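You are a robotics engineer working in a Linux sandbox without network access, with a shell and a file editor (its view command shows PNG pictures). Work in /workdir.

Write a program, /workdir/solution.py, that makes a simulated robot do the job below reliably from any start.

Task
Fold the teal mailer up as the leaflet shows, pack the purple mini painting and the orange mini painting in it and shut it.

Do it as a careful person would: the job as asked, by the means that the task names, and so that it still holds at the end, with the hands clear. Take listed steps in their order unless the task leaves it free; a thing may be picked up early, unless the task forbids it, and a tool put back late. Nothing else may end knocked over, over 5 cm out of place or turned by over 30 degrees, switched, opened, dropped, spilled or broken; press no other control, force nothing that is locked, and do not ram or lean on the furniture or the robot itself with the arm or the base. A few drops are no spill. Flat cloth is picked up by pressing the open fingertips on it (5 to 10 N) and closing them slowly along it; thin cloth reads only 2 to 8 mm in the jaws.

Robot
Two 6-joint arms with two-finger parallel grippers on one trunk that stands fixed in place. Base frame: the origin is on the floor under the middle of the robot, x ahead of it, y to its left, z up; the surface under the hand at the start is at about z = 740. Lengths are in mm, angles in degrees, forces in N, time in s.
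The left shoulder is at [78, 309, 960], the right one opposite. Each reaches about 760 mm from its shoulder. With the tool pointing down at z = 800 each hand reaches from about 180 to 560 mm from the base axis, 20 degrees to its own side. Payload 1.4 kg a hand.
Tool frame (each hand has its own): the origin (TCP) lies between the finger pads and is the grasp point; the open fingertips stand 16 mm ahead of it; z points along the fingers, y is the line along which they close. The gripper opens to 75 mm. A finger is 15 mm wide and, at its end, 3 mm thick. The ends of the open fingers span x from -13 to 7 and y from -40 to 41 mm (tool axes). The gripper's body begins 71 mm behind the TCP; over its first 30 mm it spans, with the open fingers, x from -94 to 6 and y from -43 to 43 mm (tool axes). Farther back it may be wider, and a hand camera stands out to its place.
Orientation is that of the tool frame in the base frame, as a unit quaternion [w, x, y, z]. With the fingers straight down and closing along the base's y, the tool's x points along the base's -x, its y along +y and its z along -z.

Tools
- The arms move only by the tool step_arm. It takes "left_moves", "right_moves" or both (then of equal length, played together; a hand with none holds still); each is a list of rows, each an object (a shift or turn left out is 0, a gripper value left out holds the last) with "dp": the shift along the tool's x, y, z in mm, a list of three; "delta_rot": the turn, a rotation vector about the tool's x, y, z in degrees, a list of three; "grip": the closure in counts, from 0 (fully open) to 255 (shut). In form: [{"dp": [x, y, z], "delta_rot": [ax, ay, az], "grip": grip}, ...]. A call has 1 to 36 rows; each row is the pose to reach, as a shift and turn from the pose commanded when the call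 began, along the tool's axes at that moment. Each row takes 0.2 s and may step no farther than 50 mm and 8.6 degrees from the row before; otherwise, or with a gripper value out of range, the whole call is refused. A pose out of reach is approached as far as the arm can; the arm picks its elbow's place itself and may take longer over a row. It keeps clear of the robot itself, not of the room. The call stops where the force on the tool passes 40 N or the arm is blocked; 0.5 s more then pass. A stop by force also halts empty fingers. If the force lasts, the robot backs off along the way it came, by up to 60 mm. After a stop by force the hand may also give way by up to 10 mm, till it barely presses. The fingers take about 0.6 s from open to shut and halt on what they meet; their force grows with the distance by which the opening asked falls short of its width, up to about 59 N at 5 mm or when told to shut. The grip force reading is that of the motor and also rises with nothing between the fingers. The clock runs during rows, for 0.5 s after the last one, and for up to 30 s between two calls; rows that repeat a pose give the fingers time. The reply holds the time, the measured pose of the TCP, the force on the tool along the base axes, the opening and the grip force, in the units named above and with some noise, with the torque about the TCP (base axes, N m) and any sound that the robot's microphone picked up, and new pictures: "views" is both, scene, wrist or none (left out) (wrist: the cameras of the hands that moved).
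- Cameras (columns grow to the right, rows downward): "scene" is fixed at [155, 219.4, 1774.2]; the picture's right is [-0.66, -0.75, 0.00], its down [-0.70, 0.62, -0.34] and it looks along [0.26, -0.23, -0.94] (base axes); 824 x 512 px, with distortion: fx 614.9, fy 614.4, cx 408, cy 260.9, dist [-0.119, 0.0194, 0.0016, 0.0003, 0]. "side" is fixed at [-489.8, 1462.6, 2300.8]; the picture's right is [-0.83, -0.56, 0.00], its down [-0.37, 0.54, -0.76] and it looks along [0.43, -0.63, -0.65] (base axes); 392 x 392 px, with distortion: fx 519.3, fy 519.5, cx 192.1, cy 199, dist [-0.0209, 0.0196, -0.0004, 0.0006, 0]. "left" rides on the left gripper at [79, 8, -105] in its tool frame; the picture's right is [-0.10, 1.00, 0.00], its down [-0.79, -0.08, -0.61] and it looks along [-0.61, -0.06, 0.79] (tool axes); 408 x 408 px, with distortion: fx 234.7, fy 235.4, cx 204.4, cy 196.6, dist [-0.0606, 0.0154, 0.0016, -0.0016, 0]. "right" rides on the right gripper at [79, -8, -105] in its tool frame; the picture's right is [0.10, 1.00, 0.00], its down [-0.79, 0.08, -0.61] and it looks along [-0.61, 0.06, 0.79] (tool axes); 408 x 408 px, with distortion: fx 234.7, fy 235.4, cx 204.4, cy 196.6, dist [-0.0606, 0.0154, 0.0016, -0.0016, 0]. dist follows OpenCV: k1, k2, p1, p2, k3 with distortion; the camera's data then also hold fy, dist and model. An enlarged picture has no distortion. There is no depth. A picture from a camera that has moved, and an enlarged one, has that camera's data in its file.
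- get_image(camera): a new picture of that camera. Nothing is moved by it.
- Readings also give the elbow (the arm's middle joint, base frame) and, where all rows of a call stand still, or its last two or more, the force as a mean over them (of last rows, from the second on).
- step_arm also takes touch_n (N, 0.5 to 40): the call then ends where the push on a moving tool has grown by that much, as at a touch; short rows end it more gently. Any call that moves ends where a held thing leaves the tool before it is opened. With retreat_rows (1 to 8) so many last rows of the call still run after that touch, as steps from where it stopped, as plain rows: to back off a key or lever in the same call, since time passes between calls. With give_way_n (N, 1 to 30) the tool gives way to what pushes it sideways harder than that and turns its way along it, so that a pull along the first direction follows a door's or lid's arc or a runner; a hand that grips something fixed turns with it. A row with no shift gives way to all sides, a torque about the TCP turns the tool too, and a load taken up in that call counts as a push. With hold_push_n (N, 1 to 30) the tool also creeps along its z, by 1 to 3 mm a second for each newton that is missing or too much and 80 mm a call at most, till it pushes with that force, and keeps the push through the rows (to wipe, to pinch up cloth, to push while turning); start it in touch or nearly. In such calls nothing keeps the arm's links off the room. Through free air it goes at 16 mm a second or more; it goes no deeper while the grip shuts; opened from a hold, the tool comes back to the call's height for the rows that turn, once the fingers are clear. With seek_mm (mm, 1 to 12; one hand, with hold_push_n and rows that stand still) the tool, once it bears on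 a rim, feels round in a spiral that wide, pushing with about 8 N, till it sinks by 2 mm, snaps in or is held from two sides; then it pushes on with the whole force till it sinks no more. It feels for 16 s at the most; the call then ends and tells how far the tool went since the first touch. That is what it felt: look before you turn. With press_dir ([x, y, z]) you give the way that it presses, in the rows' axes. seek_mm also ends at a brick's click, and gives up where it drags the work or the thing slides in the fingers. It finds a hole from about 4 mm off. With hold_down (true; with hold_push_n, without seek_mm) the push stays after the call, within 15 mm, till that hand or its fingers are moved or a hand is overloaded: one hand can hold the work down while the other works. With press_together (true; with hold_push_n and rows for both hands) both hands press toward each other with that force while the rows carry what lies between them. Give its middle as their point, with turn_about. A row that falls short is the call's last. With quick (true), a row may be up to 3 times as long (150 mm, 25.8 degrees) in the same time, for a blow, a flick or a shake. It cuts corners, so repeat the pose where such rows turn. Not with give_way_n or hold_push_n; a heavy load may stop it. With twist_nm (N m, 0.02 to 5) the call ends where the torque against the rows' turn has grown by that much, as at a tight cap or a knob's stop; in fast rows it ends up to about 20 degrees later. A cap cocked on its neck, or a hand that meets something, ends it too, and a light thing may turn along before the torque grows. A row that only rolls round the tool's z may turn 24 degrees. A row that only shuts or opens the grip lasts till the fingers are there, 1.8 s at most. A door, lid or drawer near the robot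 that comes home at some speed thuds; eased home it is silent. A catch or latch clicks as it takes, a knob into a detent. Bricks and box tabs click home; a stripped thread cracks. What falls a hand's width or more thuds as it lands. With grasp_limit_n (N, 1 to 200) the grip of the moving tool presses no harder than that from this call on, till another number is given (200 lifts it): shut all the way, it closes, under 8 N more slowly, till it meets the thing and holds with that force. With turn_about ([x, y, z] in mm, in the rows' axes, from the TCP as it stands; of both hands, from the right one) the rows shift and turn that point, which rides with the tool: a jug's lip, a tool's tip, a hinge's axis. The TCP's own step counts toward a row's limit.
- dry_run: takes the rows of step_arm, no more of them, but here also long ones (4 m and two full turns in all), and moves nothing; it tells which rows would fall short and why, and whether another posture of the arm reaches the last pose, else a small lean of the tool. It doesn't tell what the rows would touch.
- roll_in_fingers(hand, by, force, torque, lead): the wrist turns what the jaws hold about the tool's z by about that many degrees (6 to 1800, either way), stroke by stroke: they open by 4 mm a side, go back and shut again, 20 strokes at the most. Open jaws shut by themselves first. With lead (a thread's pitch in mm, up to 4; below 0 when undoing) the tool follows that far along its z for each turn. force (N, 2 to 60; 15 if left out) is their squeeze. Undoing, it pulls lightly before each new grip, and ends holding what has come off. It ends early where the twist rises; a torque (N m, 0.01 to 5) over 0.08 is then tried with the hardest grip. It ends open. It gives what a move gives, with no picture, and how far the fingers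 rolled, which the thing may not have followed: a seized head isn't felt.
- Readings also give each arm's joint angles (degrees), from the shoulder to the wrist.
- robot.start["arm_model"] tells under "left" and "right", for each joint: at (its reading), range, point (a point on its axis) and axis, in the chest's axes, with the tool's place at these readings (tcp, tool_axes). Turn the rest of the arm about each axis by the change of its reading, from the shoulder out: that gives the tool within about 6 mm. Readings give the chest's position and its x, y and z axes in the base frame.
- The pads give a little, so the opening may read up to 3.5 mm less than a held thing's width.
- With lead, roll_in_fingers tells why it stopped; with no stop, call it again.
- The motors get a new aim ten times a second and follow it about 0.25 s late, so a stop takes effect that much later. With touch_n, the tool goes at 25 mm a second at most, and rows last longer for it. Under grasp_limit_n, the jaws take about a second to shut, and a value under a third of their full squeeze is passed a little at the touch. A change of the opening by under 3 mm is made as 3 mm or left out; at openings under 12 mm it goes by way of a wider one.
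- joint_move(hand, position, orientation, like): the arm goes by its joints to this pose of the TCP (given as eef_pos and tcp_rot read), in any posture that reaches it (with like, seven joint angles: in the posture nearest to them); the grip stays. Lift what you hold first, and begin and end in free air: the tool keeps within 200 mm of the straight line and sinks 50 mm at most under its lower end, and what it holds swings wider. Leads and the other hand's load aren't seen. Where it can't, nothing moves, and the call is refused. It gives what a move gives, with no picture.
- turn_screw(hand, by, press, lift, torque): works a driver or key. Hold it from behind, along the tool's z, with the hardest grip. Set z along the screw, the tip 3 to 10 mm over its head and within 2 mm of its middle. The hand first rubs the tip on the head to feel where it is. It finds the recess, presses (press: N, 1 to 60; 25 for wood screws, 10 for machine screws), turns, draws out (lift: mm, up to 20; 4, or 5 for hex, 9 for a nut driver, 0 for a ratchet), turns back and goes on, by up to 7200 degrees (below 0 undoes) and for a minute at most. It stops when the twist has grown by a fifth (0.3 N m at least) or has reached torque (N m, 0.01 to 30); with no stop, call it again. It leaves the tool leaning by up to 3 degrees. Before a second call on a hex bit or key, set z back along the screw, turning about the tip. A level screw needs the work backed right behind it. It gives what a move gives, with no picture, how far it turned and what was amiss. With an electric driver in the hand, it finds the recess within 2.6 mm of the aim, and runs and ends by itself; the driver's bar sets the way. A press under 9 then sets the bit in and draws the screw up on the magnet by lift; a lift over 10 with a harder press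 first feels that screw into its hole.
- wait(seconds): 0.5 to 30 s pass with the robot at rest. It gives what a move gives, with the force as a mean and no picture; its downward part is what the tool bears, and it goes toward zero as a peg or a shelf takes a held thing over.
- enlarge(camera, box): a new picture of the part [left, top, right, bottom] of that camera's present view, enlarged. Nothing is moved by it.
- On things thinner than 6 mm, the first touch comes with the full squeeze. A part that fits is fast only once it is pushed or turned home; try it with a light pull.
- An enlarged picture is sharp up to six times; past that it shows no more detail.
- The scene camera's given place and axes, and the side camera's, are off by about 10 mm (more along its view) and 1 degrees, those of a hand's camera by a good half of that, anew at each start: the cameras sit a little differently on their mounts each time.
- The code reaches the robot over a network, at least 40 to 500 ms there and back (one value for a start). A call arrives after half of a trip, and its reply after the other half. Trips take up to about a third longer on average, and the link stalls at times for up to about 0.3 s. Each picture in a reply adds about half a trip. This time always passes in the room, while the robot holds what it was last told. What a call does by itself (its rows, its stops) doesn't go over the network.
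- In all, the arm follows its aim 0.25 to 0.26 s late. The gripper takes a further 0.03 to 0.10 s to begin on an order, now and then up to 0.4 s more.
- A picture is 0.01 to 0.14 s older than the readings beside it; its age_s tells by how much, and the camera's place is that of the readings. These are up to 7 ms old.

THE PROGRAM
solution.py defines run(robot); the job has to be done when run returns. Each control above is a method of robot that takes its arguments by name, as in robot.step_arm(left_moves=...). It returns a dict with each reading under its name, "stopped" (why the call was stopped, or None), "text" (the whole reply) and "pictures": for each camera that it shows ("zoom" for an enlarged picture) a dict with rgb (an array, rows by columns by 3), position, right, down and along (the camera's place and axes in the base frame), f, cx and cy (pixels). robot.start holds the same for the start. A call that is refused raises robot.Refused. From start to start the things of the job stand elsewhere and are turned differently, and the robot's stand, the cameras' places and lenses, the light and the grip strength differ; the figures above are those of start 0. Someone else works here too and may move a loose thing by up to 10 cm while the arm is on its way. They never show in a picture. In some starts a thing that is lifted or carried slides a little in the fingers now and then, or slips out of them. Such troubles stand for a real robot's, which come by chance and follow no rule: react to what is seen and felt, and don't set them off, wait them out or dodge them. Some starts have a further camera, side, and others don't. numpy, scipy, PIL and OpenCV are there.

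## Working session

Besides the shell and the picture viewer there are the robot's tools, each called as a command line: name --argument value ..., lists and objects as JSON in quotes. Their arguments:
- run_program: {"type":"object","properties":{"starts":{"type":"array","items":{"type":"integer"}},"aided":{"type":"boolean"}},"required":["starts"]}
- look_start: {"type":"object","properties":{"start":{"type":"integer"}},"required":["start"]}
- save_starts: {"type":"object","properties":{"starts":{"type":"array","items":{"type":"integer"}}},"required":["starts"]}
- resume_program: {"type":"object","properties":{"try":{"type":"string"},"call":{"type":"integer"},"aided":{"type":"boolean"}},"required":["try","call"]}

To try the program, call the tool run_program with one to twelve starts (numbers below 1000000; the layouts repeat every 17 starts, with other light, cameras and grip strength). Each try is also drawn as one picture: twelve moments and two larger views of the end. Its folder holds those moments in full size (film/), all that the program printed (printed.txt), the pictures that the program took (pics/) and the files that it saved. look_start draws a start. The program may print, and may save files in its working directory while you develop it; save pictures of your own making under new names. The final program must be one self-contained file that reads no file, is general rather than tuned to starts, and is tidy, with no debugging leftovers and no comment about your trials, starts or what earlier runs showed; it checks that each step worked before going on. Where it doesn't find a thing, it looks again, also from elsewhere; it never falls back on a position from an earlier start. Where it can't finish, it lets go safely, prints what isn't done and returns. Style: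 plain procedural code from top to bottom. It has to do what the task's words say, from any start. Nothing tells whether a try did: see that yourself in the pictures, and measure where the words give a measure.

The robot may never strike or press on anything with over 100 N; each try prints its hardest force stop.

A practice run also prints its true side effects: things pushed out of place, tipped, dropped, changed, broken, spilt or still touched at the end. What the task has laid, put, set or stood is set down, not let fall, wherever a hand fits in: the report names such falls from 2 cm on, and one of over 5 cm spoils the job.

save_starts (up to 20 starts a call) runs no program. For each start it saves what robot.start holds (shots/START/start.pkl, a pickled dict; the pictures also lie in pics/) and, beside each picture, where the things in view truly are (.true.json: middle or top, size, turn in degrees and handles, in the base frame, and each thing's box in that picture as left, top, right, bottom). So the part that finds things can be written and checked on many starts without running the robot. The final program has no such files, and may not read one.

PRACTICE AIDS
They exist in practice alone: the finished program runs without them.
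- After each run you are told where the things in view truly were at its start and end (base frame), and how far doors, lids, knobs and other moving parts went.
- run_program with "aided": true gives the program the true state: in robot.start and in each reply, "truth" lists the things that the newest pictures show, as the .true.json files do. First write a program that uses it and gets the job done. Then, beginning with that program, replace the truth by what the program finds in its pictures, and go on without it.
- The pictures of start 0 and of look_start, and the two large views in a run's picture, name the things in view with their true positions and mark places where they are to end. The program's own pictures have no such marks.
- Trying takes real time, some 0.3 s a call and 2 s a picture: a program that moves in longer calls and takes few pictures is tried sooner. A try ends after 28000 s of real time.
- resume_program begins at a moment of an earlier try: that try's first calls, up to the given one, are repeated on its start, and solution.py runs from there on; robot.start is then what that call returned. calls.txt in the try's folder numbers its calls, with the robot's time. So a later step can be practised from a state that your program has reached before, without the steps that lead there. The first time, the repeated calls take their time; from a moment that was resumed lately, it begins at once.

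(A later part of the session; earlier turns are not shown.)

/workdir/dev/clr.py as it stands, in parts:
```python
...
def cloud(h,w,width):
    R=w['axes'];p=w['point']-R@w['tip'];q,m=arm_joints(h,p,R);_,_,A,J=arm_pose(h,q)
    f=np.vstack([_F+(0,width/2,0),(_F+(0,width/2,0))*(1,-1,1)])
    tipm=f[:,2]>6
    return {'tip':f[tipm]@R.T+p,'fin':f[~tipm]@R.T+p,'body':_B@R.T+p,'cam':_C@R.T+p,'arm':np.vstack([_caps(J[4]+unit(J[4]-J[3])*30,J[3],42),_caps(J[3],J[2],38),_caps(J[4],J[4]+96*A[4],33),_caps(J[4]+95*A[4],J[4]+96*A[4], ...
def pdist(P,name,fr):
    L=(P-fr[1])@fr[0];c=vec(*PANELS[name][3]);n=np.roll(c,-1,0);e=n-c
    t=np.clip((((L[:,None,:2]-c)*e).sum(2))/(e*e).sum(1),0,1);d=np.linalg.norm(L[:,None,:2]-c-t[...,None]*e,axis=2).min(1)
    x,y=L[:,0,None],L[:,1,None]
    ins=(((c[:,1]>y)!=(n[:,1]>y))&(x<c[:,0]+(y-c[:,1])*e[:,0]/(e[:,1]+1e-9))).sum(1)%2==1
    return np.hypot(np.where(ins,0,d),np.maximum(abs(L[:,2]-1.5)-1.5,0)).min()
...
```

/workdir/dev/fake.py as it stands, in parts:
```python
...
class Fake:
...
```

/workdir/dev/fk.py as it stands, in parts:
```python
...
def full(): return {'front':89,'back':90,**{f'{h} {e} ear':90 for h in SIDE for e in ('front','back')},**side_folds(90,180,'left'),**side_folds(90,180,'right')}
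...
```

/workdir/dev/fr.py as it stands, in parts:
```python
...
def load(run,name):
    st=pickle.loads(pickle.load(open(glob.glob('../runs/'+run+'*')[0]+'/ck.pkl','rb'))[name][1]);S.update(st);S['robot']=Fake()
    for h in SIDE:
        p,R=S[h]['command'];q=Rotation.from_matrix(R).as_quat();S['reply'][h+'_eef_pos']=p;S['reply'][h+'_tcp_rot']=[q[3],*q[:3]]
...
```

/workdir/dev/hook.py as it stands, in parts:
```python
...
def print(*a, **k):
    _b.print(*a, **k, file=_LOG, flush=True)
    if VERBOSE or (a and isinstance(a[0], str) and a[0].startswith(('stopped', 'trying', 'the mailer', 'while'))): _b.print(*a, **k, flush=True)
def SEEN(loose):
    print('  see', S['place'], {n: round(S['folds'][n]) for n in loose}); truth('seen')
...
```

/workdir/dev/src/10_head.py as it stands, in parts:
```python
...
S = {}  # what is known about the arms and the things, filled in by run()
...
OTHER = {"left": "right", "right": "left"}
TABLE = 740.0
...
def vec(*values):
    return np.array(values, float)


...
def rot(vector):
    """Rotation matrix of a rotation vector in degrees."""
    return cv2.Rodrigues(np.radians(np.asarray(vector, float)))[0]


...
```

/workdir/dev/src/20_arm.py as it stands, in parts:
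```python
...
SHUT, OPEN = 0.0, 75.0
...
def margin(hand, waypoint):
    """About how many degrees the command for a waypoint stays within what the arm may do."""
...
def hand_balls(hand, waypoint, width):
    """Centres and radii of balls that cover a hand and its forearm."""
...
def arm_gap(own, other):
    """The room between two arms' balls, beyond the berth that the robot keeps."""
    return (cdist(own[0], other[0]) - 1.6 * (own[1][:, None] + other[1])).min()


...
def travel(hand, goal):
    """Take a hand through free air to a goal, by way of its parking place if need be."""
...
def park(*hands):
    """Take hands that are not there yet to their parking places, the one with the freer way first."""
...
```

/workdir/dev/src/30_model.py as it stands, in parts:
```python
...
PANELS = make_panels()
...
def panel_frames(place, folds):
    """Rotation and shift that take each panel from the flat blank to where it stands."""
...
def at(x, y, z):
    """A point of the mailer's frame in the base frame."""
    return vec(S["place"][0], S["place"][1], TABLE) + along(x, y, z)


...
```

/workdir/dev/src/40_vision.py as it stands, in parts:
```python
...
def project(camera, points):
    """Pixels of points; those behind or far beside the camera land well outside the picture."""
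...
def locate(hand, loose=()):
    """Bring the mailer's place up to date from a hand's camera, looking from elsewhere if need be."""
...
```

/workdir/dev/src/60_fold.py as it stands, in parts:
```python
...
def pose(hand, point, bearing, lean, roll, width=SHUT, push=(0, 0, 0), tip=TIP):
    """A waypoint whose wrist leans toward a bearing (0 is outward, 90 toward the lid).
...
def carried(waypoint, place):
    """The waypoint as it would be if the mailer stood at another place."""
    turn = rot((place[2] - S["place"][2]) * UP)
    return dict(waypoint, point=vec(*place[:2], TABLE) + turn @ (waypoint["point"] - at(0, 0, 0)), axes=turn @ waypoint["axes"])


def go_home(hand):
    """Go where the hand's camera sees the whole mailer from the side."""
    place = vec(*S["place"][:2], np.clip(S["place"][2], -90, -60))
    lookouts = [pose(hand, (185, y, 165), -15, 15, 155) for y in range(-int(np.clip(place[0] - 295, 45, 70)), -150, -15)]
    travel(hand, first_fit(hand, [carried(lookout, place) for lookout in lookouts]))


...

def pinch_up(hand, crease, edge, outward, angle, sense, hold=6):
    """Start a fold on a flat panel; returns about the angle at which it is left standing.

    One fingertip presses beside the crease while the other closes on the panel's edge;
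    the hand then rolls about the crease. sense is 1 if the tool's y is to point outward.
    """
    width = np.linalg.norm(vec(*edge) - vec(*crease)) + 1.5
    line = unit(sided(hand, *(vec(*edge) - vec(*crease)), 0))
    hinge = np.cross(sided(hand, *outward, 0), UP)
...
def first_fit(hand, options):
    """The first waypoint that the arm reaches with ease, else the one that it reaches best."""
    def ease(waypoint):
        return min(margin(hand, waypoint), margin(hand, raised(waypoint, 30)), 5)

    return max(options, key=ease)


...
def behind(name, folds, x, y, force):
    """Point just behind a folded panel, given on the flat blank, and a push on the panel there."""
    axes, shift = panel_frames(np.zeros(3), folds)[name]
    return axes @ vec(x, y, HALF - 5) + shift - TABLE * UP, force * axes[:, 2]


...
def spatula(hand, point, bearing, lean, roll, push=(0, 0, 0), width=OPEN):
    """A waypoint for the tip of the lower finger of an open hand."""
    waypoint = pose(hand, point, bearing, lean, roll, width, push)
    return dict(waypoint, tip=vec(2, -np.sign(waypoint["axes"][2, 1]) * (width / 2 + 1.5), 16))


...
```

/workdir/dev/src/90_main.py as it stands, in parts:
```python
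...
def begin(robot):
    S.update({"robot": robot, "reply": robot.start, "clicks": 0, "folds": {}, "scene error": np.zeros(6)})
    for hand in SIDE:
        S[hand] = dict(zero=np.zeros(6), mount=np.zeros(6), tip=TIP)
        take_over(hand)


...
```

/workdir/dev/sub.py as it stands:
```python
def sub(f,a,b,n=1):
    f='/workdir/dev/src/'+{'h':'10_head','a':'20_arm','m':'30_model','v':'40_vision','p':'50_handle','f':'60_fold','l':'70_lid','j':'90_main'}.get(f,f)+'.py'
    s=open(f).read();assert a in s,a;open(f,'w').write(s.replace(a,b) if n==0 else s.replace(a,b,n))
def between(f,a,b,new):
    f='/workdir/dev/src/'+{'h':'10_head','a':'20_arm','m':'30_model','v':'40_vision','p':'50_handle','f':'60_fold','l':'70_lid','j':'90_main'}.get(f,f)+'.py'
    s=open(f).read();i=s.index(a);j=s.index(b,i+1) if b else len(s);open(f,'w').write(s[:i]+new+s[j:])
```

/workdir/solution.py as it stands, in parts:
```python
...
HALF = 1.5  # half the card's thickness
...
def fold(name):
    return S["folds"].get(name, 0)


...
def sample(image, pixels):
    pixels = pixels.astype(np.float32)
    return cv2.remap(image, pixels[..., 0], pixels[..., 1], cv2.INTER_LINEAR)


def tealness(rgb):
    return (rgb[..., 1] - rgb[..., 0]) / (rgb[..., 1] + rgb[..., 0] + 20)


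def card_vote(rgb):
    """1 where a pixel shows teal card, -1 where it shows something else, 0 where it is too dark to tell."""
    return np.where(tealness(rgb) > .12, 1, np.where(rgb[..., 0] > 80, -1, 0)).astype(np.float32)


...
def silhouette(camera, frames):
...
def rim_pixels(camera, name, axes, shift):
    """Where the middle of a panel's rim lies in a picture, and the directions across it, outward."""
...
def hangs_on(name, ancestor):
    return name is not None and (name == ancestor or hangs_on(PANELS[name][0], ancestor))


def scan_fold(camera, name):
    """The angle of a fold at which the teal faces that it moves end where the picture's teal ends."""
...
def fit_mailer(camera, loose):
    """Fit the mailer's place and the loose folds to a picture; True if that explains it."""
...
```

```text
truly, at the start (base frame, mm): teal mailer middle [380.0, -3.0, 741.0], turned -65.0 degrees; purple mini painting middle [250.0, -315.0, 749.0], turned -98.0 degrees; teal mailer inside top [384.0, -1.0, 743.0], turned -65.0 degrees; orange mini painting middle [203.0, -148.0, 749.0], turned -61.0 degrees; teal mailer right front ear middle [349.0, -139.0, 741.0], turned to -0.0 degrees (shut 90.0, open 0.0); teal mailer right inner wall middle [461.0, -174.0, 741.0], turned to 0.0 degrees (shut 90.0, open 0.0); teal mailer right wall top middle [446.0, -143.0, 741.0], turned to 0.0 degrees (shut 90.0, open 0.0); teal mailer left front ear middle [255.0, 59.0, 741.0], turned to -0.0 degrees (shut 90.0, open 0.0); teal mailer right outer wall middle [431.0, -111.0, 741.0], turned to -0.0 degrees (shut 90.0, open 0.0); teal mailer left outer wall middle [329.0, 106.0, 741.0], turned to -0.0 degrees (shut 90.0, open 0.0); teal mailer left wall top middle [314.0, 137.0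, 741.0], turned to 0.0 degrees (shut 90.0, open 0.0); teal mailer left inner wall middle [299.0, 168.0, 741.0], turned to 0.0 degrees (shut 90.0, open 0.0); teal mailer front wall middle [301.0, -40.0, 741.0], turned to 0.0 degrees (shut 90.0, open 0.0); teal mailer left back ear middle [411.0, 134.0, 741.0], turned to 0.0 degrees (shut 90.0, open 0.0); teal mailer right back ear middle [505.0, -65.0, 741.0], turned to 0.0 degrees (shut 90.0, open 0.0); teal mailer back wall middle [460.0, 35.0, 741.0], turned to -0.0 degrees (shut 90.0, open 0.0)
truly, at the end (base frame, mm): teal mailer middle [380.0, -3.0, 741.0], turned -65.0 degrees; purple mini painting middle [270.0, -344.0, 749.0], turned 178.0 degrees; teal mailer inside top [384.0, -1.0, 743.0], turned -65.0 degrees; orange mini painting middle [203.0, -148.0, 749.0], turned -61.0 degrees; teal mailer right front ear middle [349.0, -139.0, 741.0], turned to -0.0 degrees (shut 90.0, open 0.0); teal mailer left inner wall middle [299.0, 168.0, 741.0], turned to 0.0 degrees (shut 90.0, open 0.0); teal mailer left wall top middle [314.0, 137.0, 741.0], turned to 0.0 degrees (shut 90.0, open 0.0); teal mailer right inner wall middle [461.0, -174.0, 741.0], turned to 0.0 degrees (shut 90.0, open 0.0); teal mailer right wall top middle [446.0, -143.0, 741.0], turned to 0.0 degrees (shut 90.0, open 0.0); teal mailer right outer wall middle [431.0, -111.0, 741.0], turned to -0.0 degrees (shut 90.0, open 0.0); teal mailer left back ear middle [411.0, 134.0, 741.0], turned to 0.0 degrees (shut 90.0, open 0.0); teal mailer left outer wall middle [329.0, 106.0, 741.0], turned to -0.0 degrees (shut 90.0, open 0.0); teal mailer front wall middle [301.0, -40.0, 741.0], turned to 0.0 degrees (shut 90.0, open 0.0); teal mailer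 left lid wing middle [495.0, 163.0, 741.0], turned to 0.0 degrees (shut 90.0, open 0.0); teal mailer left front ear middle [255.0, 59.0, 741.0], turned to -0.0 degrees (shut 90.0, open 0.0); teal mailer right back ear middle [505.0, -65.0, 741.0], turned to 0.0 degrees (shut 90.0, open 0.0)
truly, parts that move: teal mailer right front ear turns from 90 (shut) to 0 (open) degrees: -0 at the start, -0 to -0 on the way, -0 at the end; teal mailer right inner wall turns from 90 (shut) to 0 (open) degrees: 0 at the start, 0 to 0 on the way, 0 at the end; teal mailer right wall top turns from 90 (shut) to 0 (open) degrees: 0 at the start, 0 to 0 on the way, 0 at the end; teal mailer left front ear turns from 90 (shut) to 0 (open) degrees: -0 at the start, -0 to -0 on the way, -0 at the end; teal mailer right outer wall turns from 90 (shut) to 0 (open) degrees: -0 at the start, -0 to -0 on the way, -0 at the end; teal mailer left outer wall turns from 90 (shut) to 0 (open) degrees: -0 at the start, -0 to -0 on the way, -0 at the end; teal mailer left wall top turns from 90 (shut) to 0 (open) degrees: 0 at the start, 0 to 0 on the way, 0 at the end; teal mailer left inner wall turns from 90 (shut) to 0 (open) degrees: 0 at the start, 0 to 0 on the way, 0 at the end
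trying again, as the orange painting is out of reach
trying again, as the orange painting is out of reach
stopped, as the orange painting is out of reach

start 11: the program ran to its end; ended at 602 s after 314 calls; force stops 0; side effects: none; picture: runs/076_start11/film.png
truly, at the start (base frame, mm): teal mailer middle [405.0, 61.0, 741.0], turned -70.0 degrees; purple mini painting middle [314.0, -186.0, 749.0], turned -115.0 degrees; teal mailer inside top [409.0, 62.0, 743.0], turned -70.0 degrees; orange mini painting middle [477.0, -279.0, 749.0], turned 2.0 degrees; teal mailer left front ear middle [285.0, 134.0, 741.0], turned to -0.0 degrees (shut 90.0, open 0.0); teal mailer front wall middle [323.0, 30.0, 741.0], turned to 0.0 degrees (shut 90.0, open 0.0); teal mailer left outer wall middle [363.0, 173.0, 741.0], turned to -0.0 degrees (shut 90.0, open 0.0); teal mailer left wall top middle [351.0, 206.0, 741.0], turned to 0.0 degrees (shut 90.0, open 0.0); teal mailer right front ear middle [362.0, -72.0, 741.0], turned to -0.0 degrees (shut 90.0, open 0.0); teal mailer left inner wall middle [339.0, 238.0, 741.0], turned to 0.0 degrees (shut 90.0, open 0.0); teal mailer right inner wall middle [471.0, -117.0, 741.0], turned to 0.0 degrees (shut 90.0, open 0.0); teal mailer left back ear middle [448.0, 194.0, 741.0], turned to 0.0 degrees (shut 90.0, open 0.0); teal mailer right wall top middle [459.0, -84.0, 741.0], turned to 0.0 degrees (shut 90.0, open 0.0); teal mailer back wall middle [488.0, 91.0, 741.0], turned to -0.0 degrees (shut 90.0, open 0.0); teal mailer right outer wall middle [447.0, -52.0, 741.0], turned to -0.0 degrees (shut 90.0, open 0.0); teal mailer right back ear middle [524.0, -12.0, 741.0], turned to 0.0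 degrees (shut 90.0, open 0.0)
truly, at the end (base frame, mm): teal mailer middle [380.0, 11.0, 741.0], turned -79.0 degrees; purple mini painting middle [278.0, -339.0, 749.0], turned 179.0 degrees; teal mailer inside top [384.0, 11.0, 743.0], turned -79.0 degrees; orange mini painting middle [500.0, -339.0, 749.0], turned -1.0 degrees; teal mailer right front ear middle [337.0, -105.0, 774.0], turned to 35.3 degrees (shut 90.0, open 0.0); teal mailer left inner wall middle [344.0, 196.0, 742.0], turned to -0.0 degrees (shut 90.0, open 0.0); teal mailer right inner wall middle [416.0, -175.0, 742.0], turned to -0.0 degrees (shut 90.0, open 0.0); teal mailer left wall top middle [351.0, 163.0, 742.0], turned to -0.0 degrees (shut 90.0, open 0.0); teal mailer right wall top middle [409.0, -141.0, 742.0], turned to 0.3 degrees (shut 90.0, open 0.0); teal mailer left front ear middle [286.0, 104.0, 765.0], turned to 0.2 degrees (shut 90.0, open 0.0); teal mailer right outer wall middle [403.0, -107.0, 742.0], turned to 0.0 degrees (shut 90.0, open 0.0); teal mailer left outer wall middle [357.0, 128.0, 742.0], turned to 0.1 degrees (shut 90.0, open 0.0); teal mailer left lid wing middle [497.0, 135.0, 827.0], turned to 0.1 degrees (shut 90.0, open 0.0); teal mailer left back ear middle [435.0, 133.0, 763.0], turned to 0.1 degrees (shut 90.0, open 0.0); teal mailer front wall middle [306.0, -4.0, 766.0], turned to 51.9 degrees (shut 90.0, open 0.0); teal mailer right back ear middle [471.0, -83.0, 769.0], turned to 17.6 degrees (shut 90.0, open 0.0)
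truly, parts that move: teal mailer left front ear turns from 90 (shut) to 0 (open) degrees: -0 at the start, -0 to 0.2 on the way, 0.2 at the end; teal mailer front wall turns from 90 (shut) to 0 (open) degrees: 0 at the start, 0 to 94.3 on the way, 51.9 at the end; teal mailer left outer wall turns from 90 (shut) to 0 (open) degrees: -0 at the start, -0 to 0.1 on the way, 0.1 at the end; teal mailer left wall top turns from 90 (shut) to 0 (open) degrees: 0 at the start, 0 to 0 on the way, -0 at the end; teal mailer right front ear turns from 90 (shut) to 0 (open) degrees: -0 at the start, -0 to 67.7 on the way, 35.3 at the end; teal mailer left inner wall turns from 90 (shut) to 0 (open) degrees: 0 at the start, 0 to 0 on the way, -0 at the end; teal mailer right inner wall turns from 90 (shut) to 0 (open) degrees: 0 at the start, 0 to 0 on the way, -0 at the end; teal mailer left back ear turns from 90 (shut) to 0 (open) degrees: 0 at the start, 0 to 0.2 on the way, 0.1 at the end
trying again, as the right hand missed the card
trying again, as the right hand missed the card
stopped, as the right hand missed the card

start 14: the program ran to its end; ended at 620 s after 341 calls; force stops 0; side effects: none; picture: runs/076_start14/film.png
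truly, at the start (base frame, mm): teal mailer middle [352.0, 299.0, 741.0], turned -97.0 degrees; purple mini painting middle [445.0, -45.0, 749.0], turned -46.0 degrees; teal mailer inside top [356.0, 299.0, 743.0], turned -97.0 degrees; orange mini painting middle [274.0, -7.0, 749.0], turned 51.0 degrees; teal mailer left front ear middle [279.0, 418.0, 741.0], turned to -0.0 degrees (shut 90.0, open 0.0); teal mailer left outer wall middle [366.0, 418.0, 741.0], turned to -0.0 degrees (shut 90.0, open 0.0); teal mailer left wall top middle [370.0, 453.0, 741.0], turned to 0.0 degrees (shut 90.0, open 0.0); teal mailer left inner wall middle [374.0, 487.0, 741.0], turned to 0.0 degrees (shut 90.0, open 0.0); teal mailer front wall middle [265.0, 309.0, 741.0], turned to 0.0 degrees (shut 90.0, open 0.0); teal mailer left back ear middle [451.0, 398.0, 741.0], turned to 0.0 degrees (shut 90.0, open 0.0); teal mailer back wall middle [440.0, 289.0, 741.0], turned to -0.0 degrees (shut 90.0, open 0.0); teal mailer right front ear middle [254.0, 200.0, 741.0], turned to -0.0 degrees (shut 90.0, open 0.0); teal mailer left lid wing middle [537.0, 379.0, 741.0], turned to 0.0 degrees (shut 90.0, open 0.0); teal mailer right outer wall middle [338.0, 180.0, 741.0], turned to -0.0 degrees (shut 90.0, open 0.0); teal mailer lid middle [526.0, 279.0, 741.0], turned to -0.0 degrees (shut 90.0, open 0.0); teal mailer right back ear middle [426.0, 180.0, 741.0], turned to 0.0 degrees (shut 90.0, open 0.0)
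truly, at the end (base frame, mm): teal mailer middle [390.0, 18.0, 741.0], turned -78.0 degrees; purple mini painting middle [270.0, -338.0, 749.0], turned -1.0 degrees; teal mailer inside top [394.0, 18.0, 743.0], turned -78.0 degrees; orange mini painting middle [512.0, -339.0, 749.0], turned -1.0 degrees; teal mailer right front ear middle [350.0, -99.0, 774.0], turned to 34.6 degrees (shut 90.0, open 0.0); teal mailer left inner wall middle [352.0, 203.0, 742.0], turned to 0.0 degrees (shut 90.0, open 0.0); teal mailer left wall top middle [359.0, 169.0, 742.0], turned to 0.0 degrees (shut 90.0, open 0.0); teal mailer right inner wall middle [429.0, -168.0, 742.0], turned to 0.1 degrees (shut 90.0, open 0.0); teal mailer left front ear middle [295.0, 110.0, 766.0], turned to 0.2 degrees (shut 90.0, open 0.0); teal mailer right wall top middle [422.0, -134.0, 742.0], turned to 0.1 degrees (shut 90.0, open 0.0); teal mailer left outer wall middle [366.0, 135.0, 742.0], turned to 0.2 degrees (shut 90.0, open 0.0); teal mailer right outer wall middle [415.0, -100.0, 742.0], turned to 0.0 degrees (shut 90.0, open 0.0); teal mailer left lid wing middle [504.0, 143.0, 829.0], turned to 0.2 degrees (shut 90.0, open 0.0); teal mailer left back ear middle [444.0, 141.0, 764.0], turned to 0.3 degrees (shut 90.0, open 0.0); teal mailer front wall middle [317.0, 2.0, 766.0], turned to 53.0 degrees (shut 90.0, open 0.0); teal mailer right back ear middle [483.0, -75.0, 768.0], turned to 14.2 degrees (shut 90.0, open 0.0)
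truly, parts that move: teal mailer left front ear turns from 90 (shut) to 0 (open) degrees: -0 at the start, -0 to 0.2 on the way, 0.2 at the end; teal mailer left outer wall turns from 90 (shut) to 0 (open) degrees: -0 at the start, -0 to 0.3 on the way, 0.2 at the end; teal mailer left wall top turns from 90 (shut) to 0 (open) degrees: 0 at the start, 0 to 0.1 on the way, 0 at the end; teal mailer left inner wall turns from 90 (shut) to 0 (open) degrees: 0 at the start, 0 to 0 on the way, 0 at the end; teal mailer front wall turns from 90 (shut) to 0 (open) degrees: 0 at the start, 0 to 94.3 on the way, 53 at the end; teal mailer left back ear turns from 90 (shut) to 0 (open) degrees: 0 at the start, 0 to 0.3 on the way, 0.3 at the end; teal mailer back wall turns from 90 (shut) to 0 (open) degrees: -0 at the start, -0.2 to 95.6 on the way, 47.4 at the end; teal mailer right front ear turns from 90 (shut) to 0 (open) degrees: -0 at the start, -0 to 66.5 on the way, 34.6 at the end
trying again, as the right hand missed the card
trying again, as the right hand missed the card
stopped, as the right hand missed the card

start 16: the program ran to its end; ended at 716 s after 415 calls; force stops 0; side effects: none; picture: runs/076_start16/film.png
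truly, at the start (base frame, mm): teal mailer middle [494.0, 83.0, 741.0], turned 12.0 degrees; purple mini painting middle [361.0, -220.0, 749.0], turned 56.0 degrees; teal mailer inside top [493.0, 86.0, 743.0], turned 12.0 degrees; orange mini painting middle [617.0, -93.0, 749.0], turned 36.0 degrees; teal mailer left back ear middle [368.0, 144.0, 741.0], turned to 0.0 degrees (shut 90.0, open 0.0); teal mailer left inner wall middle [309.0, 43.0, 741.0], turned to 0.0 degrees (shut 90.0, open 0.0); teal mailer left wall top middle [343.0, 50.0, 741.0], turned to 0.0 degrees (shut 90.0, open 0.0); teal mailer left outer wall middle [377.0, 57.0, 741.0], turned to -0.0 degrees (shut 90.0, open 0.0); teal mailer left lid wing middle [359.0, 232.0, 741.0], turned to 0.0 degrees (shut 90.0, open 0.0); teal mailer left front ear middle [405.0, -25.0, 741.0], turned to -0.0 degrees (shut 90.0, open 0.0); teal mailer back wall middle [476.0, 169.0, 741.0], turned to -0.0 degrees (shut 90.0, open 0.0); teal mailer lid middle [457.0, 253.0, 741.0], turned to -0.0 degrees (shut 90.0, open 0.0); teal mailer front wall middle [513.0, -3.0, 741.0], turned to 0.0 degrees (shut 90.0, open 0.0); teal mailer tuck flap middle [440.0, 334.0, 741.0], turned to -0.0 degrees (shut 90.0, open 0.0); teal mailer right back ear middle [583.0, 190.0, 741.0], turned to 0.0 degrees (shut 90.0, open 0.0); teal mailer right lid wing middle [555.0, 275.0, 741.0], turned to 0.0 degrees (shut 90.0, open 0.0)
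truly, at the end (base frame, mm): teal mailer middle [391.0, 32.0, 741.0], turned -77.0 degrees; purple mini painting middle [340.0, -323.0, 749.0], turned 1.0 degrees; teal mailer inside top [395.0, 33.0, 743.0], turned -77.0 degrees; orange mini painting middle [520.0, -319.0, 749.0], turned 1.0 degrees; teal mailer right front ear middle [352.0, -85.0, 774.0], turned to 33.5 degrees (shut 90.0, open 0.0); teal mailer left inner wall middle [349.0, 217.0, 742.0], turned to 0.0 degrees (shut 90.0, open 0.0); teal mailer right inner wall middle [432.0, -153.0, 742.0], turned to 0.0 degrees (shut 90.0, open 0.0); teal mailer left wall top middle [357.0, 183.0, 742.0], turned to -0.0 degrees (shut 90.0, open 0.0); teal mailer right wall top middle [425.0, -119.0, 742.0], turned to 0.1 degrees (shut 90.0, open 0.0); teal mailer left front ear middle [294.0, 123.0, 765.0], turned to 0.2 degrees (shut 90.0, open 0.0); teal mailer right outer wall middle [417.0, -85.0, 742.0], turned to 0.0 degrees (shut 90.0, open 0.0); teal mailer left outer wall middle [365.0, 149.0, 742.0], turned to 0.0 degrees (shut 90.0, open 0.0); teal mailer left lid wing middle [500.0, 159.0, 830.0], turned to 0.3 degrees (shut 90.0, open 0.0); teal mailer left back ear middle [441.0, 156.0, 764.0], turned to 0.1 degrees (shut 90.0, open 0.0); teal mailer front wall middle [317.0, 15.0, 766.0], turned to 52.5 degrees (shut 90.0, open 0.0); teal mailer right back ear middle [484.0, -59.0, 769.0], turned to 18.3 degrees (shut 90.0, open 0.0)
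truly, parts that move: teal mailer left back ear turns from 90 (shut) to 0 (open) degrees: 0 at the start, 0 to 0.2 on the way, 0.1 at the end; teal mailer left inner wall turns from 90 (shut) to 0 (open) degrees: 0 at the start, 0 to 0.1 on the way, 0 at the end; teal mailer left wall top turns from 90 (shut) to 0 (open) degrees: 0 at the start, -0.1 to 0 on the way, -0 at the end; teal mailer left outer wall turns from 90 (shut) to 0 (open) degrees: -0 at the start, -0 to 0.1 on the way, 0 at the end; teal mailer left lid wing turns from 90 (shut) to 0 (open) degrees: 0 at the start, 0 to 0.3 on the way, 0.3 at the end; teal mailer left front ear turns from 90 (shut) to 0 (open) degrees: -0 at the start, -0 to 0.2 on the way, 0.2 at the end; teal mailer back wall turns from 90 (shut) to 0 (open) degrees: -0 at the start, -0.8 to 97.3 on the way, 48.4 at the end; teal mailer lid turns from 90 (shut) to 0 (open) degrees: -0 at the start, -3.4 to 0.7 on the way, 0.3 at the end
trying again, as a move was cut short: out of reach
trying again, as the left hand missed the card
trying again, as the left hand missed the card
stopped, as the left hand missed the card
```

```bash
cd /workdir/runs; grep -n "=====" 076_start0/log.txt; awk '/== ck s4/,/trying/' 076_start0/log.txt | cut -c1-700 | head -60
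```

```text
2:===== finding the mailer real 78 cpu 9 {'near': np.float64(215.0), 'far': np.float64(740.0), 'right': np.float64(-595.0)}
4:===== laying the purple painting aside real 102 cpu 9 
6:===== laying the orange painting aside real 130 cpu 10 
27:===== laying the blank out real 185 cpu 11 
61:===== lifting the back wall real 491 cpu 16 
81:===== folding the front wall up real 677 cpu 19 
== ck s4 235 t457
===== lifting the back wall real 491 cpu 16 
  see [355.3  45.3 -93.8] {'front': -1, 'back': 48, 'right back ear': 23}
  T458 seen box [357.0, 45.0, 741.0] -94.0 0 BW=48 RBE=22 RLW=-11
  see [388.8  19.1 -81.4] {'front': -1, 'back': 46}
  T480 seen box [391.0, 18.0, 741.0] -81.0 0 BW=47 RBE=23 RLW=-11
   t504 r [ 71.7 -53.2   3.7] e[-0.8  1.   0.7] o59.3/7.7
   t523 r [ 73.4 -53.3   4.5] e[1.  0.8 1.5] o59.0/11.5
  T523 pinch box [393.0, 19.0, 741.0] -81.0 0 BW=46 FW=40 RBE=22 RLW=-11
  see [390.7  19.7 -80.9] {'front': 16, 'back': 45, 'right back ear': 24}
  T534 seen box [393.0, 19.0, 741.0] -81.0 0 BW=46 FW=17 RBE=22 RLW=-11
   t565 r [103.2 -85.3  45.8] e[-0.2 -0.7 -1.1] o74.9/0.0
  T565 ear box [393.0, 19.0, 741.0] -81.0 0 BW=46 FW=21 RBE=22 RFE=64 RLW=-11
   t572 r [  70.8 -103.6    1.6] e[ 2.4 -0.  -0.4] o74.9/0.0
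  T572 in box [393.0, 19.0, 741.0] -81.0 0 BW=46 FW=20 RBE=22 RFE=34 RLW=-11
[16:F1.0 e1,0,-0][25:F1.3 e1,0,-2][35:F1.7 e3,0,-4][44:F2.1 e3,-1,-6][44:F2.4 e4,-1,-4][53:F2.8 e3,-3,-5][53:F3.2 e3,-3,-4][62:F3.9 e3,-8,-8][62:F4.5 e4,-6,-6][62:F4.9 e4,-5,-6][72:F4.9 e4,1,-3][81:F4.6 e4,3,-3][90:F4.4 e5,1,-3][100:F4.9 e4,-4,-5][109:F6.7 e2,-12,-7][109:F8.0 e2,-12,-7][118:F8.0 e5,-9,-11][127:F8.0 e4,-16,-11][137:F8.0 e4,-22,-15][146:F8.0 e5,-29,-19]   t604 r [ 74.8 -50.8  10.9] e[  4.8 -30.4 -21. ] o74.9/0.1 l [ 1.4 36.7  4.9] e[1.4 4.7 1.9] o0.0/44.6
  T604 held box [400.0, 19.0, 741.0] -77.0 0 BW=46 FW=79 RBE=22 RFE=33 RLW=-11
  T615 rest box [399.0, 20.0, 741.0] -77.0 0 BW=45 FW=54 RBE=22 RFE=33 RLW=-11
  see [397.6  20.  -76.6] {'front': 120, 'back': 45, 'right back ear': 23}
  T631 seen box [399.0, 20.0, 741.0] -77.0 0 BW=45 FW=54 RBE=22 RFE=33 RLW=-11
== ck s5 317 t631
===== folding the front wall up real 677 cpu 19 
  see [397.   20.5 -76.5] {'back': 45, 'right back ear': 23}
  T633 seen box [399.0, 20.0, 741.0] -77.0 0 BW=45 FW=54 RBE=22 RFE=33 RLW=-11
trying again, as the left hand missed the card
```

```bash
cd /workdir/runs; awk '/== ck s4/,/== ck s6/' 074_start8/log.txt | cut -c1-600 | head -50
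```

```text
== ck s4 204 t363
===== lifting the back wall real 295 cpu 15 
  see [350.7  45.9 -91.5] {'front': -2, 'back': 50, 'right back ear': 19}
  T365 seen box [353.0, 43.0, 741.0] -92.0 0 BW=50 RBE=19
  see [390.8  21.7 -90.6] {'front': -1, 'back': 49}
  T389 seen box [393.0, 19.0, 741.0] -91.0 0 BW=49 RBE=19
   t414 r [ 72.1 -52.6   2.1] e[-0.9 -0.6 -0.9] o58.0/10.4
   t434 r [ 74.5 -51.8   2.8] e[ 1.5  0.1 -0.2] o57.8/9.0
  T434 pinch box [397.0, 20.0, 741.0] -90.0 0 BW=48 FW=44 RBE=19
  see [394.3  22.4 -89.8] {'front': 18, 'back': 48, 'right back ear': 19}
  T445 seen box [397.0, 20.0, 741.0] -90.0 0 BW=48 FW=18 RBE=19
   t475 r [  68.7 -104.7   -0.4] e[ 1.1  4.5 -2.4] o75.0/0.0
  T475 in box [398.0, 20.0, 741.0] -90.0 0 BW=48 FW=20 RBE=19 RFE=28
[18:F1.3 e1,-0,-2][27:F1.4 e2,2,-2][36:F1.6 e4,1,-3][45:F1.9 e5,-1,-5][55:F2.4 e6,-4,-7][55:F2.9 e6,-3,-7][55:F3.2 e7,-3,-6][64:F3.8 e6,-6,-9][64:F4.1 e7,-3,-7][64:F4.3 e7,-1,-5][73:F4.0 e6,4,-2][82:F3.8 e6,2,-3][91:F3.5 e6,2,-2][100:F3.1 e4,2,-1][109:F3.2 e3,-1,-1][119:F3.8 e4,-9,-8][128:F5.3 e3,-12,-5][128:F6.8 e3,-12,-6][128:F7.1 e4,-11,-9][137:F6.1 e10,-9,-14][146:F5.2 e13,-18,-19]   t508 r [ 82.8 -37.7  12.8] e[ 12.8 -17.4 -19.1] o75.0/0.2 l [-24.   38.2   6.9] e[1.  8.2 3.9] o0.0/41.0
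  T508 held box [410.0, 15.0, 741.0] -82.0 0 BW=48 FW=93 RBE=19 RFE=10
  T519 rest box [410.0, 15.0, 741.0] -82.0 0 BW=47 FW=60 RBE=19 RFE=10
  see [407.3  17.  -81.7] {'front': 61, 'back': 46, 'right back ear': 21}
  T533 seen box [410.0, 15.0, 741.0] -82.0 0 BW=47 FW=60 RBE=19 RFE=10
   t563 r [ 68.8 -96.6  36.3] e[-1.5 -3.8 -0.9] o75.0/0.0
  T563 in box [410.0, 15.0, 741.0] -82.0 0 BW=47 FW=60 RBE=19 RFE=10
[61:F0.8 e0,2,1][67:F0.8 e0,0,2][73:F0.7 e-0,0,1][79:F1.0 e-0,-2,0][85:F1.7 e0,-5,0][85:F2.0 e1,-3,0][91:F2.4 e1,-2,1][97:F2.7 e1,-1,0][104:F2.9 e1,-1,0][110:F3.8 e1,-4,-0][116:F5.1 e-0,-10,-6][116:F6.0 e-0,-9,-7][116:F5.5 e3,-2,-7][122:F5.6 e3,-4,-5][128:F5.8 e3,-7,-7][134:F6.2 e2,-12,-9][140:F6.8 e2,-13,-8]  >> stopped in row 1 (left hand): the force on the tool passed its limit at 40 N (the readings are from after the stop); the commanded pose is now the measured one
trying again, as a move was cut short: stopped in row 1 (left hand): the force on the tool passed its limit at 40 N (the readings are from after the stop); the commanded pose is now the measured one
  see [432.3  23.5 -73. ] {'front': 65, 'back': 46, 'right back ear': 20}
  T603 seen box [436.0, 20.0, 741.0] -73.0 0 BW=47 FW=66 RBE=18 RFE=8
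   t633 r [ 69.2 -94.7  36.6] e[-2.  -4.1 -3.1] o75.0/0.1
  T633 in box [436.0, 20.0, 741.0] -73.0 0 BW=47 FW=66 RBE=18 RFE=8
[65:F0.7 e2,3,1][71:F0.4 e2,3,2][77:F0.2 e0,1,0][82:F0.3 e0,-0,0][88:F0.9 e0,-4,-0][94:F1.5 e-0,-3,-1][100:F2.1 e-1,-3,-1][106:F2.6 e0,-3,-1][111:F3.7 e-2,-7,-4][111:F4.5 e-0,-5,-4][117:F5.0 e-2,-4,-4][123:F5.1 e0,-3,-4][129:F4.7 e1,-2,-5][134:F4.9 e1,-4,-3][140:F5.0 e1,-4,-3][146:F5.8 e0,-6,-1]   t657 r [ 70.3 -26.   30.9] e[ 0.3 -5.7 -1. ] o75.0/0.1 l [-25.5  32.4   5.8] e[-0.5  2.4  2.8] o0.0/36.8
  T657 held box [436.0, 20.0, 741.0] -73.0 0 BW=47 FW=137 LFE=-5 RBE=18 RFE=-5
  T668 rest box [436.0, 20.0, 741.0] -73.0 0 BW=47 FW=81 RBE=18
  see [434.2  24.2 -72.7] {'front': 80, 'back': 46, 'right back ear': 18}
  T682 seen box [436.0, 20.0, 741.0] -73.0 0 BW=47 FW=81 RBE=18
== ck s5 371 t682
===== folding the front wall up real 602 cpu 22 
  see [433.8  24.4 -72.6] {'back': 46, 'right back ear': 18}
  T684 seen box [436.0, 20.0, 741.0] -73.0 0 BW=47 FW=81 RBE=18
  see [365.2  16.3 -89.3] {'front': 80, 'back': 44}
  T707 seen box [367.0, 14.0, 741.0] -90.0 0 BW=44 FW=79 RBE=18
   t728 r [103.5 139.2  49. ] e[-0.5 -1.3 -3.1] o0.0/41.1
  T728 in box [367.0, 14.0, 742.0] -90.0 0 BW=44 FW=79 RBE=18
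[49:F0.9 e-0,-2,-1][58:F0.9 e-0,-1,-0][68:F1.1 e0,1,-2][78:F0.7 e2,-3,-4][87:F0.6 e0,-1,-2][96:F0.7 e-0,1,-1][106:F1.1 e-0,4,1][116:F1.4 e0,2,1][125:F1.2 e1,-1,-0][134:F1.5 e-1,1,2][144:F1.9 e3,0,3]   t754 r [ 61.5 -26.9  70.4] e[ 3.1 -0.3  2.3] o0.0/40.7 l [-144.   -38.8    4.2] e[2.  1.2 1.2] o0.0/41.0
  T754 held box [367.0, 14.0, 742.0] -90.0 0 BW=102 FW=79 LBE=-5 L=9 RBE=-5
  T764 rest box [367.0, 14.0, 742.0] -90.0 0 BW=80 FW=79
  see [364.3  16.5 -89.7] {'back': 80, 'right back ear': 3}
  T771 seen box [367.0, 14.0, 742.0] -90.0 0 BW=80 FW=79
== ck s6 412 t771
```

```bash
cd /workdir/dev; cat > lv.py <<'EOF'
"""lv.py run t : view the locate dump nearest to time t"""
from clr import *
import sys,pickle
def dumps(run): return [pickle.load(open(f,'rb')) for f in sorted(glob.glob(glob.glob('/workdir/runs/'+run)[0]+'/loc*.pkl'))]
def draw(d,place=None,folds=None,k=2):
    c=d['cam'];im=cv2.resize(np.ascontiguousarray(c['rgb'][...,::-1]),None,fx=k,fy=k,interpolation=cv2.INTER_CUBIC)
    for n,(R,t) in panel_frames(d['after'][0] if place is None else place,d['after'][1] if folds is None else folds).items():
        q=vec(*PANELS[n][3]);cv2.polylines(im,[np.int32(np.clip((project(c,np.c_[q,np.full(len(q),1.5)]@R.T+t)+.5)*k-.5,-3000,3000)*8)],True,(0,0,255),1,cv2.LINE_AA,3)
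    return im
if __name__=='__main__':
    d=min(dumps(sys.argv[1]),key=lambda d:abs(d['t']-float(sys.argv[2])));print(d['t'],d['before'],d['after'],d['loose'])
    cv2.imwrite('/tmp/v.png',draw(d))
    S['place']=d['after'][0];print(rot([0,0,-S['place'][2]])@(d['cam']['position']-at(0,0,0)))
EOF
python3 lv.py 076_start0 631
```

```text
630.7 (array([391.,  20., -81.]), {'back': 45.0, 'right back ear': 24.0, 'front': 84}) (array([398.,  20., -77.]), {'back': 45.0, 'right back ear': 23.0, 'front': 120.0}) ('front', 'back', 'right back ear')
[276. -90. 265.]
```

View /tmp/v.png

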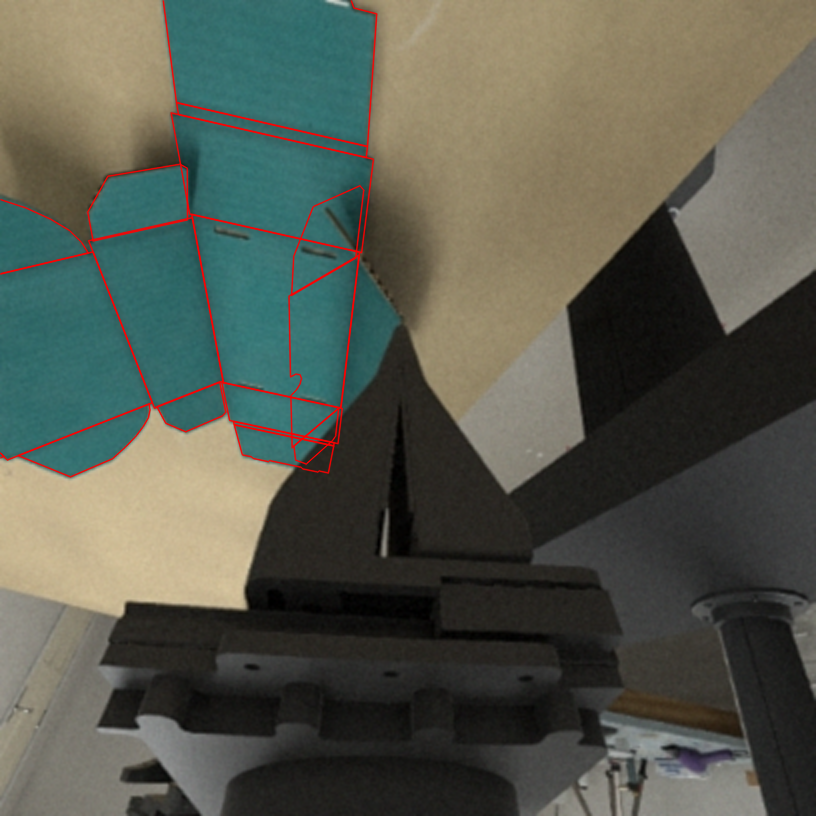

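```bash
cd /workdir/dev; rm -f ../solution.py; python3 - <<'EOF'
from sub import *
between('v','def scan_fold','def fit_mailer','''def scan_fold(camera, name):
    """The angle of a fold at which the teal faces that it moves end where the picture's teal ends."""
    teal, votes = np.clip(tealness(camera["rgb"]) / .25, 0, 1), card_vote(camera["rgb"])

    def score(angle):
        frames = panel_frames(S["place"], dict(S["folds"], **{name: angle}))
        total = AREA * votes[silhouette(camera, frames) > 0].sum() - .03 * abs(angle - fold(name))
        for part, (axes, shift) in frames.items():
            if hangs_on(part, name):
                facing = np.sign((camera["position"] - shift) @ axes[:, 2])
                pixels, across = rim_pixels(camera, part, axes, shift + facing * HALF * axes[:, 2])
                total += (sample(teal, (pixels - 1.5 * across)[None]) - sample(teal, (pixels + 1.5 * across)[None])).sum()
        return total

    return float(max(range(-6, 121), key=score))


''')
EOF
cat > sv.py <<'EOF'
from lv import *
import clr,time
N={'back':'back wall','front':'front wall','lid':'lid','flap':'tuck flap','right wing':'right lid wing','left wing':'left lid wing'}
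D=[(r,d) for r in sorted(sum([glob.glob('/workdir/runs/'+p) for p in sys.argv[2:]],[])) for d in dumps(r.split('/')[-1]) if d['loose']]
for A in eval(sys.argv[1]):
    clr.AREA=A;E={};t0=time.time()
    for r,d in D:
        S['place'],S['folds']=d['before'][0].copy(),dict(d['before'][1]);c=dict(d['cam'],rgb=d['cam']['rgb'].astype(np.float32))
        if not fit_mailer(c,d['loose']):
            S['place']=d['after'][0].copy()
            if not fit_mailer(c,d['loose']): continue
        for n in d['loose']:
            t=d['truth'].get(N.get(n,n))
            if t is not None: E.setdefault(n,[]).append((S['folds'][n]-t,r.split('/')[-1],round(d['t']),round(t)))
    print('AREA',A,len(D),round(time.time()-t0))
    for n,e in E.items(): v=np.array([x[0] for x in e]);print('  ',n,len(v),'med %.1f'%np.median(v),'p80 %.1f'%np.percentile(abs(v),80),[(round(x[0]),)+x[1:] for x in e if abs(x[0])>8][:7])
EOF
(python3 sv.py "[0]" '074_start[028]' '076_start[0139]' > /tmp/o1 & python3 sv.py "[.02]" '074_start[028]' '076_start[0139]' > /tmp/o2; wait; cat /tmp/o1 /tmp/o2) | cut -c1-330
```

```text
AREA 0 109 122
   back 96 med -0.1 p80 0.6 []
   right back ear 79 med 0.3 p80 1.0 []
   front 46 med -0.3 p80 3.0 [(26, '074_start0', 657, 62), (66, '076_start0', 631, 54), (47, '076_start1', 741, 54), (51, '076_start3', 528, 54), (58, '076_start9', 588, 54)]
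   right front ear 4 med -1.1 p80 2.1 []
   left back ear 4 med -0.6 p80 1.7 []
   left front ear 4 med -1.6 p80 3.5 []
   lid 10 med -0.8 p80 2.4 [(11, '074_start8', 1511, 82)]
   flap 8 med 1.5 p80 2.4 []
   right wing 6 med 0.5 p80 1.8 []
   left wing 6 med 0.3 p80 2.9 []
AREA 0.02 109 123
   back 97 med -0.2 p80 0.6 []
   right back ear 80 med 0.3 p80 1.0 []
   front 47 med -0.2 p80 3.0 [(26, '074_start0', 657, 62), (43, '074_start8', 533, 60), (58, '076_start9', 588, 54)]
   right front ear 4 med -1.1 p80 2.1 []
   left back ear 4 med -0.6 p80 1.7 []
   left front ear 4 med -1.6 p80 3.5 []
   lid 10 med -0.8 p80 2.4 [(11, '074_start8', 1511, 82)]
   flap 8 med 1.5 p80 2.4 []
   right wing 6 med 0.5 p80 1.8 []
   left wing 6 med 0.8 p80 2.9 []
```

```bash
cd /workdir/dev; sed -n 28,60p clr.py; python3 - <<'EOF'
from sub import *
sub('v',"AREA * votes",".02 * votes")
sub('v',"range(-6, 121)","range(-6, 111)")
between('f','def go_home','def pinch_up','''def go_home(hand, width):
    """Go where the hand's camera sees the whole mailer from the side."""
    place = vec(*S["place"][:2], np.clip(S["place"][2], -90, -60))
    lookouts = [pose(hand, (185, y, 165), -15, 15, 155, width) for y in range(-int(np.clip(place[0] - 295, 45, 70)), -150, -15)]
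    travel(hand, first_fit(hand, [carried(lookout, place) for lookout in lookouts]))


def look(hand, *loose):
    """Measure the mailer's place and the named folds afresh; the front wall is seen between the open fingers."""
    park(OTHER[hand])
    go_home(hand, OPEN if "front" in loose else SHUT)
    locate(hand, loose)
    SEEN(loose)


''')
EOF
grep -n "go_home" src/*
```

```text
    fr=panel_frames(S['place'],folds);out=[];cl={}
    for h,w in hands.items():
        c,q,m=cloud(h,w,w['width'] or 0);cl[h]=np.vstack(list(c.values()));o=[f'{h[0]} m{m:.0f}']
        if m<3: o.append(str(q))
        for part,P in c.items():
            if part!='tip' and P[:,2].min()-TABLE<lim and part!='fin' or part=='fin' and P[:,2].min()-TABLE<4: o.append(f'{part}/table {P[:,2].min()-TABLE:.0f}')
            if part=='tip': continue
            b=P[(P[:,2]>800)&(P[:,2]<930)]
            if len(b) and b[:,0].min()<175 and part!='arm': o.append(f'{part}/beam x{b[:,0].min():.0f}')
            Pn=P[np.linalg.norm(P-at(0,0,50),axis=1)<330]
            for n in fr:
                if not len(Pn): break
                d=pdist(Pn,n,fr[n])
                if d<(lim if part!='fin' else lim*.4): o.append(f'{part}/{ab(n)} {d:.0f}')
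        if h=='right' and cl[h][:,1].min()<-390: o.append('ymin %.0f'%cl[h][:,1].min())
        out.append(' '.join(o))
    if len(cl)==2:
        d=cKDTree(cl['left']).query(cl['right'])[0].min();out.append('hands %.0f'%d)
    print(tag,' | '.join(out))
S.update(place=vec(370,20,-90),left=dict(zero=np.zeros(6)),right=dict(zero=np.zeros(6)))
X,Y=vec(0,-1,0),vec(1,0,0)
src/60_fold.py:31:def go_home(hand, width):
src/60_fold.py:41:    go_home(hand, OPEN if "front" in loose else SHUT)
```

```bash
cd /workdir/dev; cat > /tmp/a.py <<'EOF'
import sys; sys.path.insert(0,'/workdir/dev')
from fake import *
begin(Fake())
def fp(angle,force,x,r,b,l,ro):
    point,push=behind("front",{"front":angle},x,-56.5-r,force);point[2]=max(point[2],2)
    return spatula("right",point,b,l,ro,push)
for place in ((390,20,-60),(400,20,-50)):
  S['place']=vec(*place);print(place)
  hold=pose("left",(0,32,3),0,42,-165,push=(0,-3,-16));print('hold',margin('left',hold))
  hb=hand_balls('left',hold,0)
  for angle,r,F in ((3,50,1),(24,52,1.5),(40,53,2),(55,53,3),(85,49,4),(115,48,5),(146,47,7)):
    res=[]
    for b in (-50,-60,-70,-80):
      for l in (42,50,58,66):
        for ro in range(-120,-29,15):
          w=fp(angle,F,55,r,b,l,ro);m=margin('right',w)
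          if m<4: continue
          c,q,_=cloud('right',w,75);fr=panel_frames(S['place'],{'front':max(angle,17),'back':46})
          tab=min(c[k][:,2].min()-TABLE for k in ('body','cam','arm'));fin=c['fin'][:,2].min()-TABLE
          d=[pdist(c['fin'][::3],n,fr[n]) for n in ('front','right front ear')]
          if tab>8 and fin>2: res.append((round(d[0]+min(d[1],8)),b,l,ro,'m%d'%m,'t%d'%tab,'d%d,%d'%tuple(d),'g%d'%arm_gap(hb,hand_balls('right',w,75))))
    res.sort(key=lambda x:-x[0]);print(angle,len(res));[print('    ',*x) for x in res[:4]]
EOF
time python3 /tmp/a.py
```

```text
(390, 20, -60)
hold 23.498554802930908
3 44
     12 -80 50 -75 m15 t26 d3,9 g78
     9 -70 50 -75 m17 t26 d3,5 g72
     9 -80 58 -90 m6 t36 d4,5 g73
     8 -50 42 -120 m9 t51 d0,7 g39
24 62
     8 -50 42 -120 m10 t67 d0,14 g41
     8 -50 42 -105 m13 t68 d0,10 g44
     8 -50 42 -30 m14 t14 d0,8 g90
     8 -50 50 -120 m9 t59 d0,11 g60
40 73
     11 -80 58 -75 m12 t45 d2,10 g69
     10 -60 58 -60 m23 t25 d2,7 g67
     10 -70 58 -60 m15 t25 d2,11 g75
     10 -80 58 -90 m13 t66 d1,8 g61
55 83
     14 -60 66 -60 m14 t23 d6,10 g65
     13 -60 58 -60 m25 t36 d4,9 g57
     13 -70 58 -75 m19 t55 d4,7 g54
     13 -70 58 -60 m15 t36 d4,13 g65
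85 87
     18 -70 58 -60 m14 t43 d9,15 g48
     18 -70 66 -60 m8 t31 d9,15 g54
     18 -80 58 -75 m20 t63 d10,15 g40
     18 -80 58 -60 m6 t43 d9,18 g56
115 88
     20 -80 42 -60 m7 t65 d11,18 g41
     20 -80 50 -60 m7 t53 d12,18 g44
     20 -80 58 -60 m6 t41 d11,17 g46
     19 -80 42 -75 m21 t81 d11,16 g20
146 82
     21 -80 42 -120 m29 t81 d12,19 g-22
     20 -70 50 -120 m26 t73 d11,18 g-17
     20 -80 42 -105 m35 t81 d12,17 g-18
     20 -80 50 -120 m25 t73 d12,19 g-18
(400, 20, -50)
hold 19.18198593740639
3 54
     12 -80 50 -75 m26 t26 d3,9 g78
     10 -70 66 -90 m15 t27 d5,4 g79
     9 -70 50 -75 m27 t26 d3,5 g72
     9 -80 58 -90 m16 t36 d4,5 g73
24 78
     8 -50 42 -120 m23 t67 d0,14 g41
     8 -50 42 -105 m25 t68 d0,10 g44
     8 -50 42 -30 m29 t14 d0,8 g90
     8 -50 50 -120 m23 t59 d0,11 g60
40 87
     12 -70 66 -75 m21 t34 d4,7 g72
     12 -80 66 -75 m7 t34 d4,11 g76
     11 -80 58 -75 m23 t45 d2,10 g69
     11 -80 66 -90 m9 t57 d2,8 g69
55 96
     15 -80 66 -75 m10 t44 d6,13 g67
     14 -60 66 -60 m33 t23 d6,10 g65
     14 -70 66 -75 m23 t44 d6,9 g62
     14 -70 66 -60 m21 t23 d6,14 g72
85 97
     19 -80 66 -75 m17 t52 d10,16 g47
     19 -80 66 -60 m13 t31 d10,18 g62
     18 -70 58 -60 m25 t43 d9,15 g48
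     18 -70 66 -60 m21 t31 d9,15 g54
115 94
     20 -80 42 -60 m19 t65 d11,18 g41
     20 -80 50 -60 m17 t53 d12,18 g44
     20 -80 58 -60 m15 t41 d11,17 g46
     19 -60 42 -30 m12 t43 d10,17 g48
146 85
     21 -80 42 -120 m36 t81 d12,19 g-22
     20 -70 50 -120 m35 t73 d11,18 g-17
     20 -80 42 -105 m40 t81 d12,17 g-18
     20 -80 50 -120 m32 t73 d12,19 g-18
real	0m26.751s
user	0m26.870s
sys	0m0.040s
```

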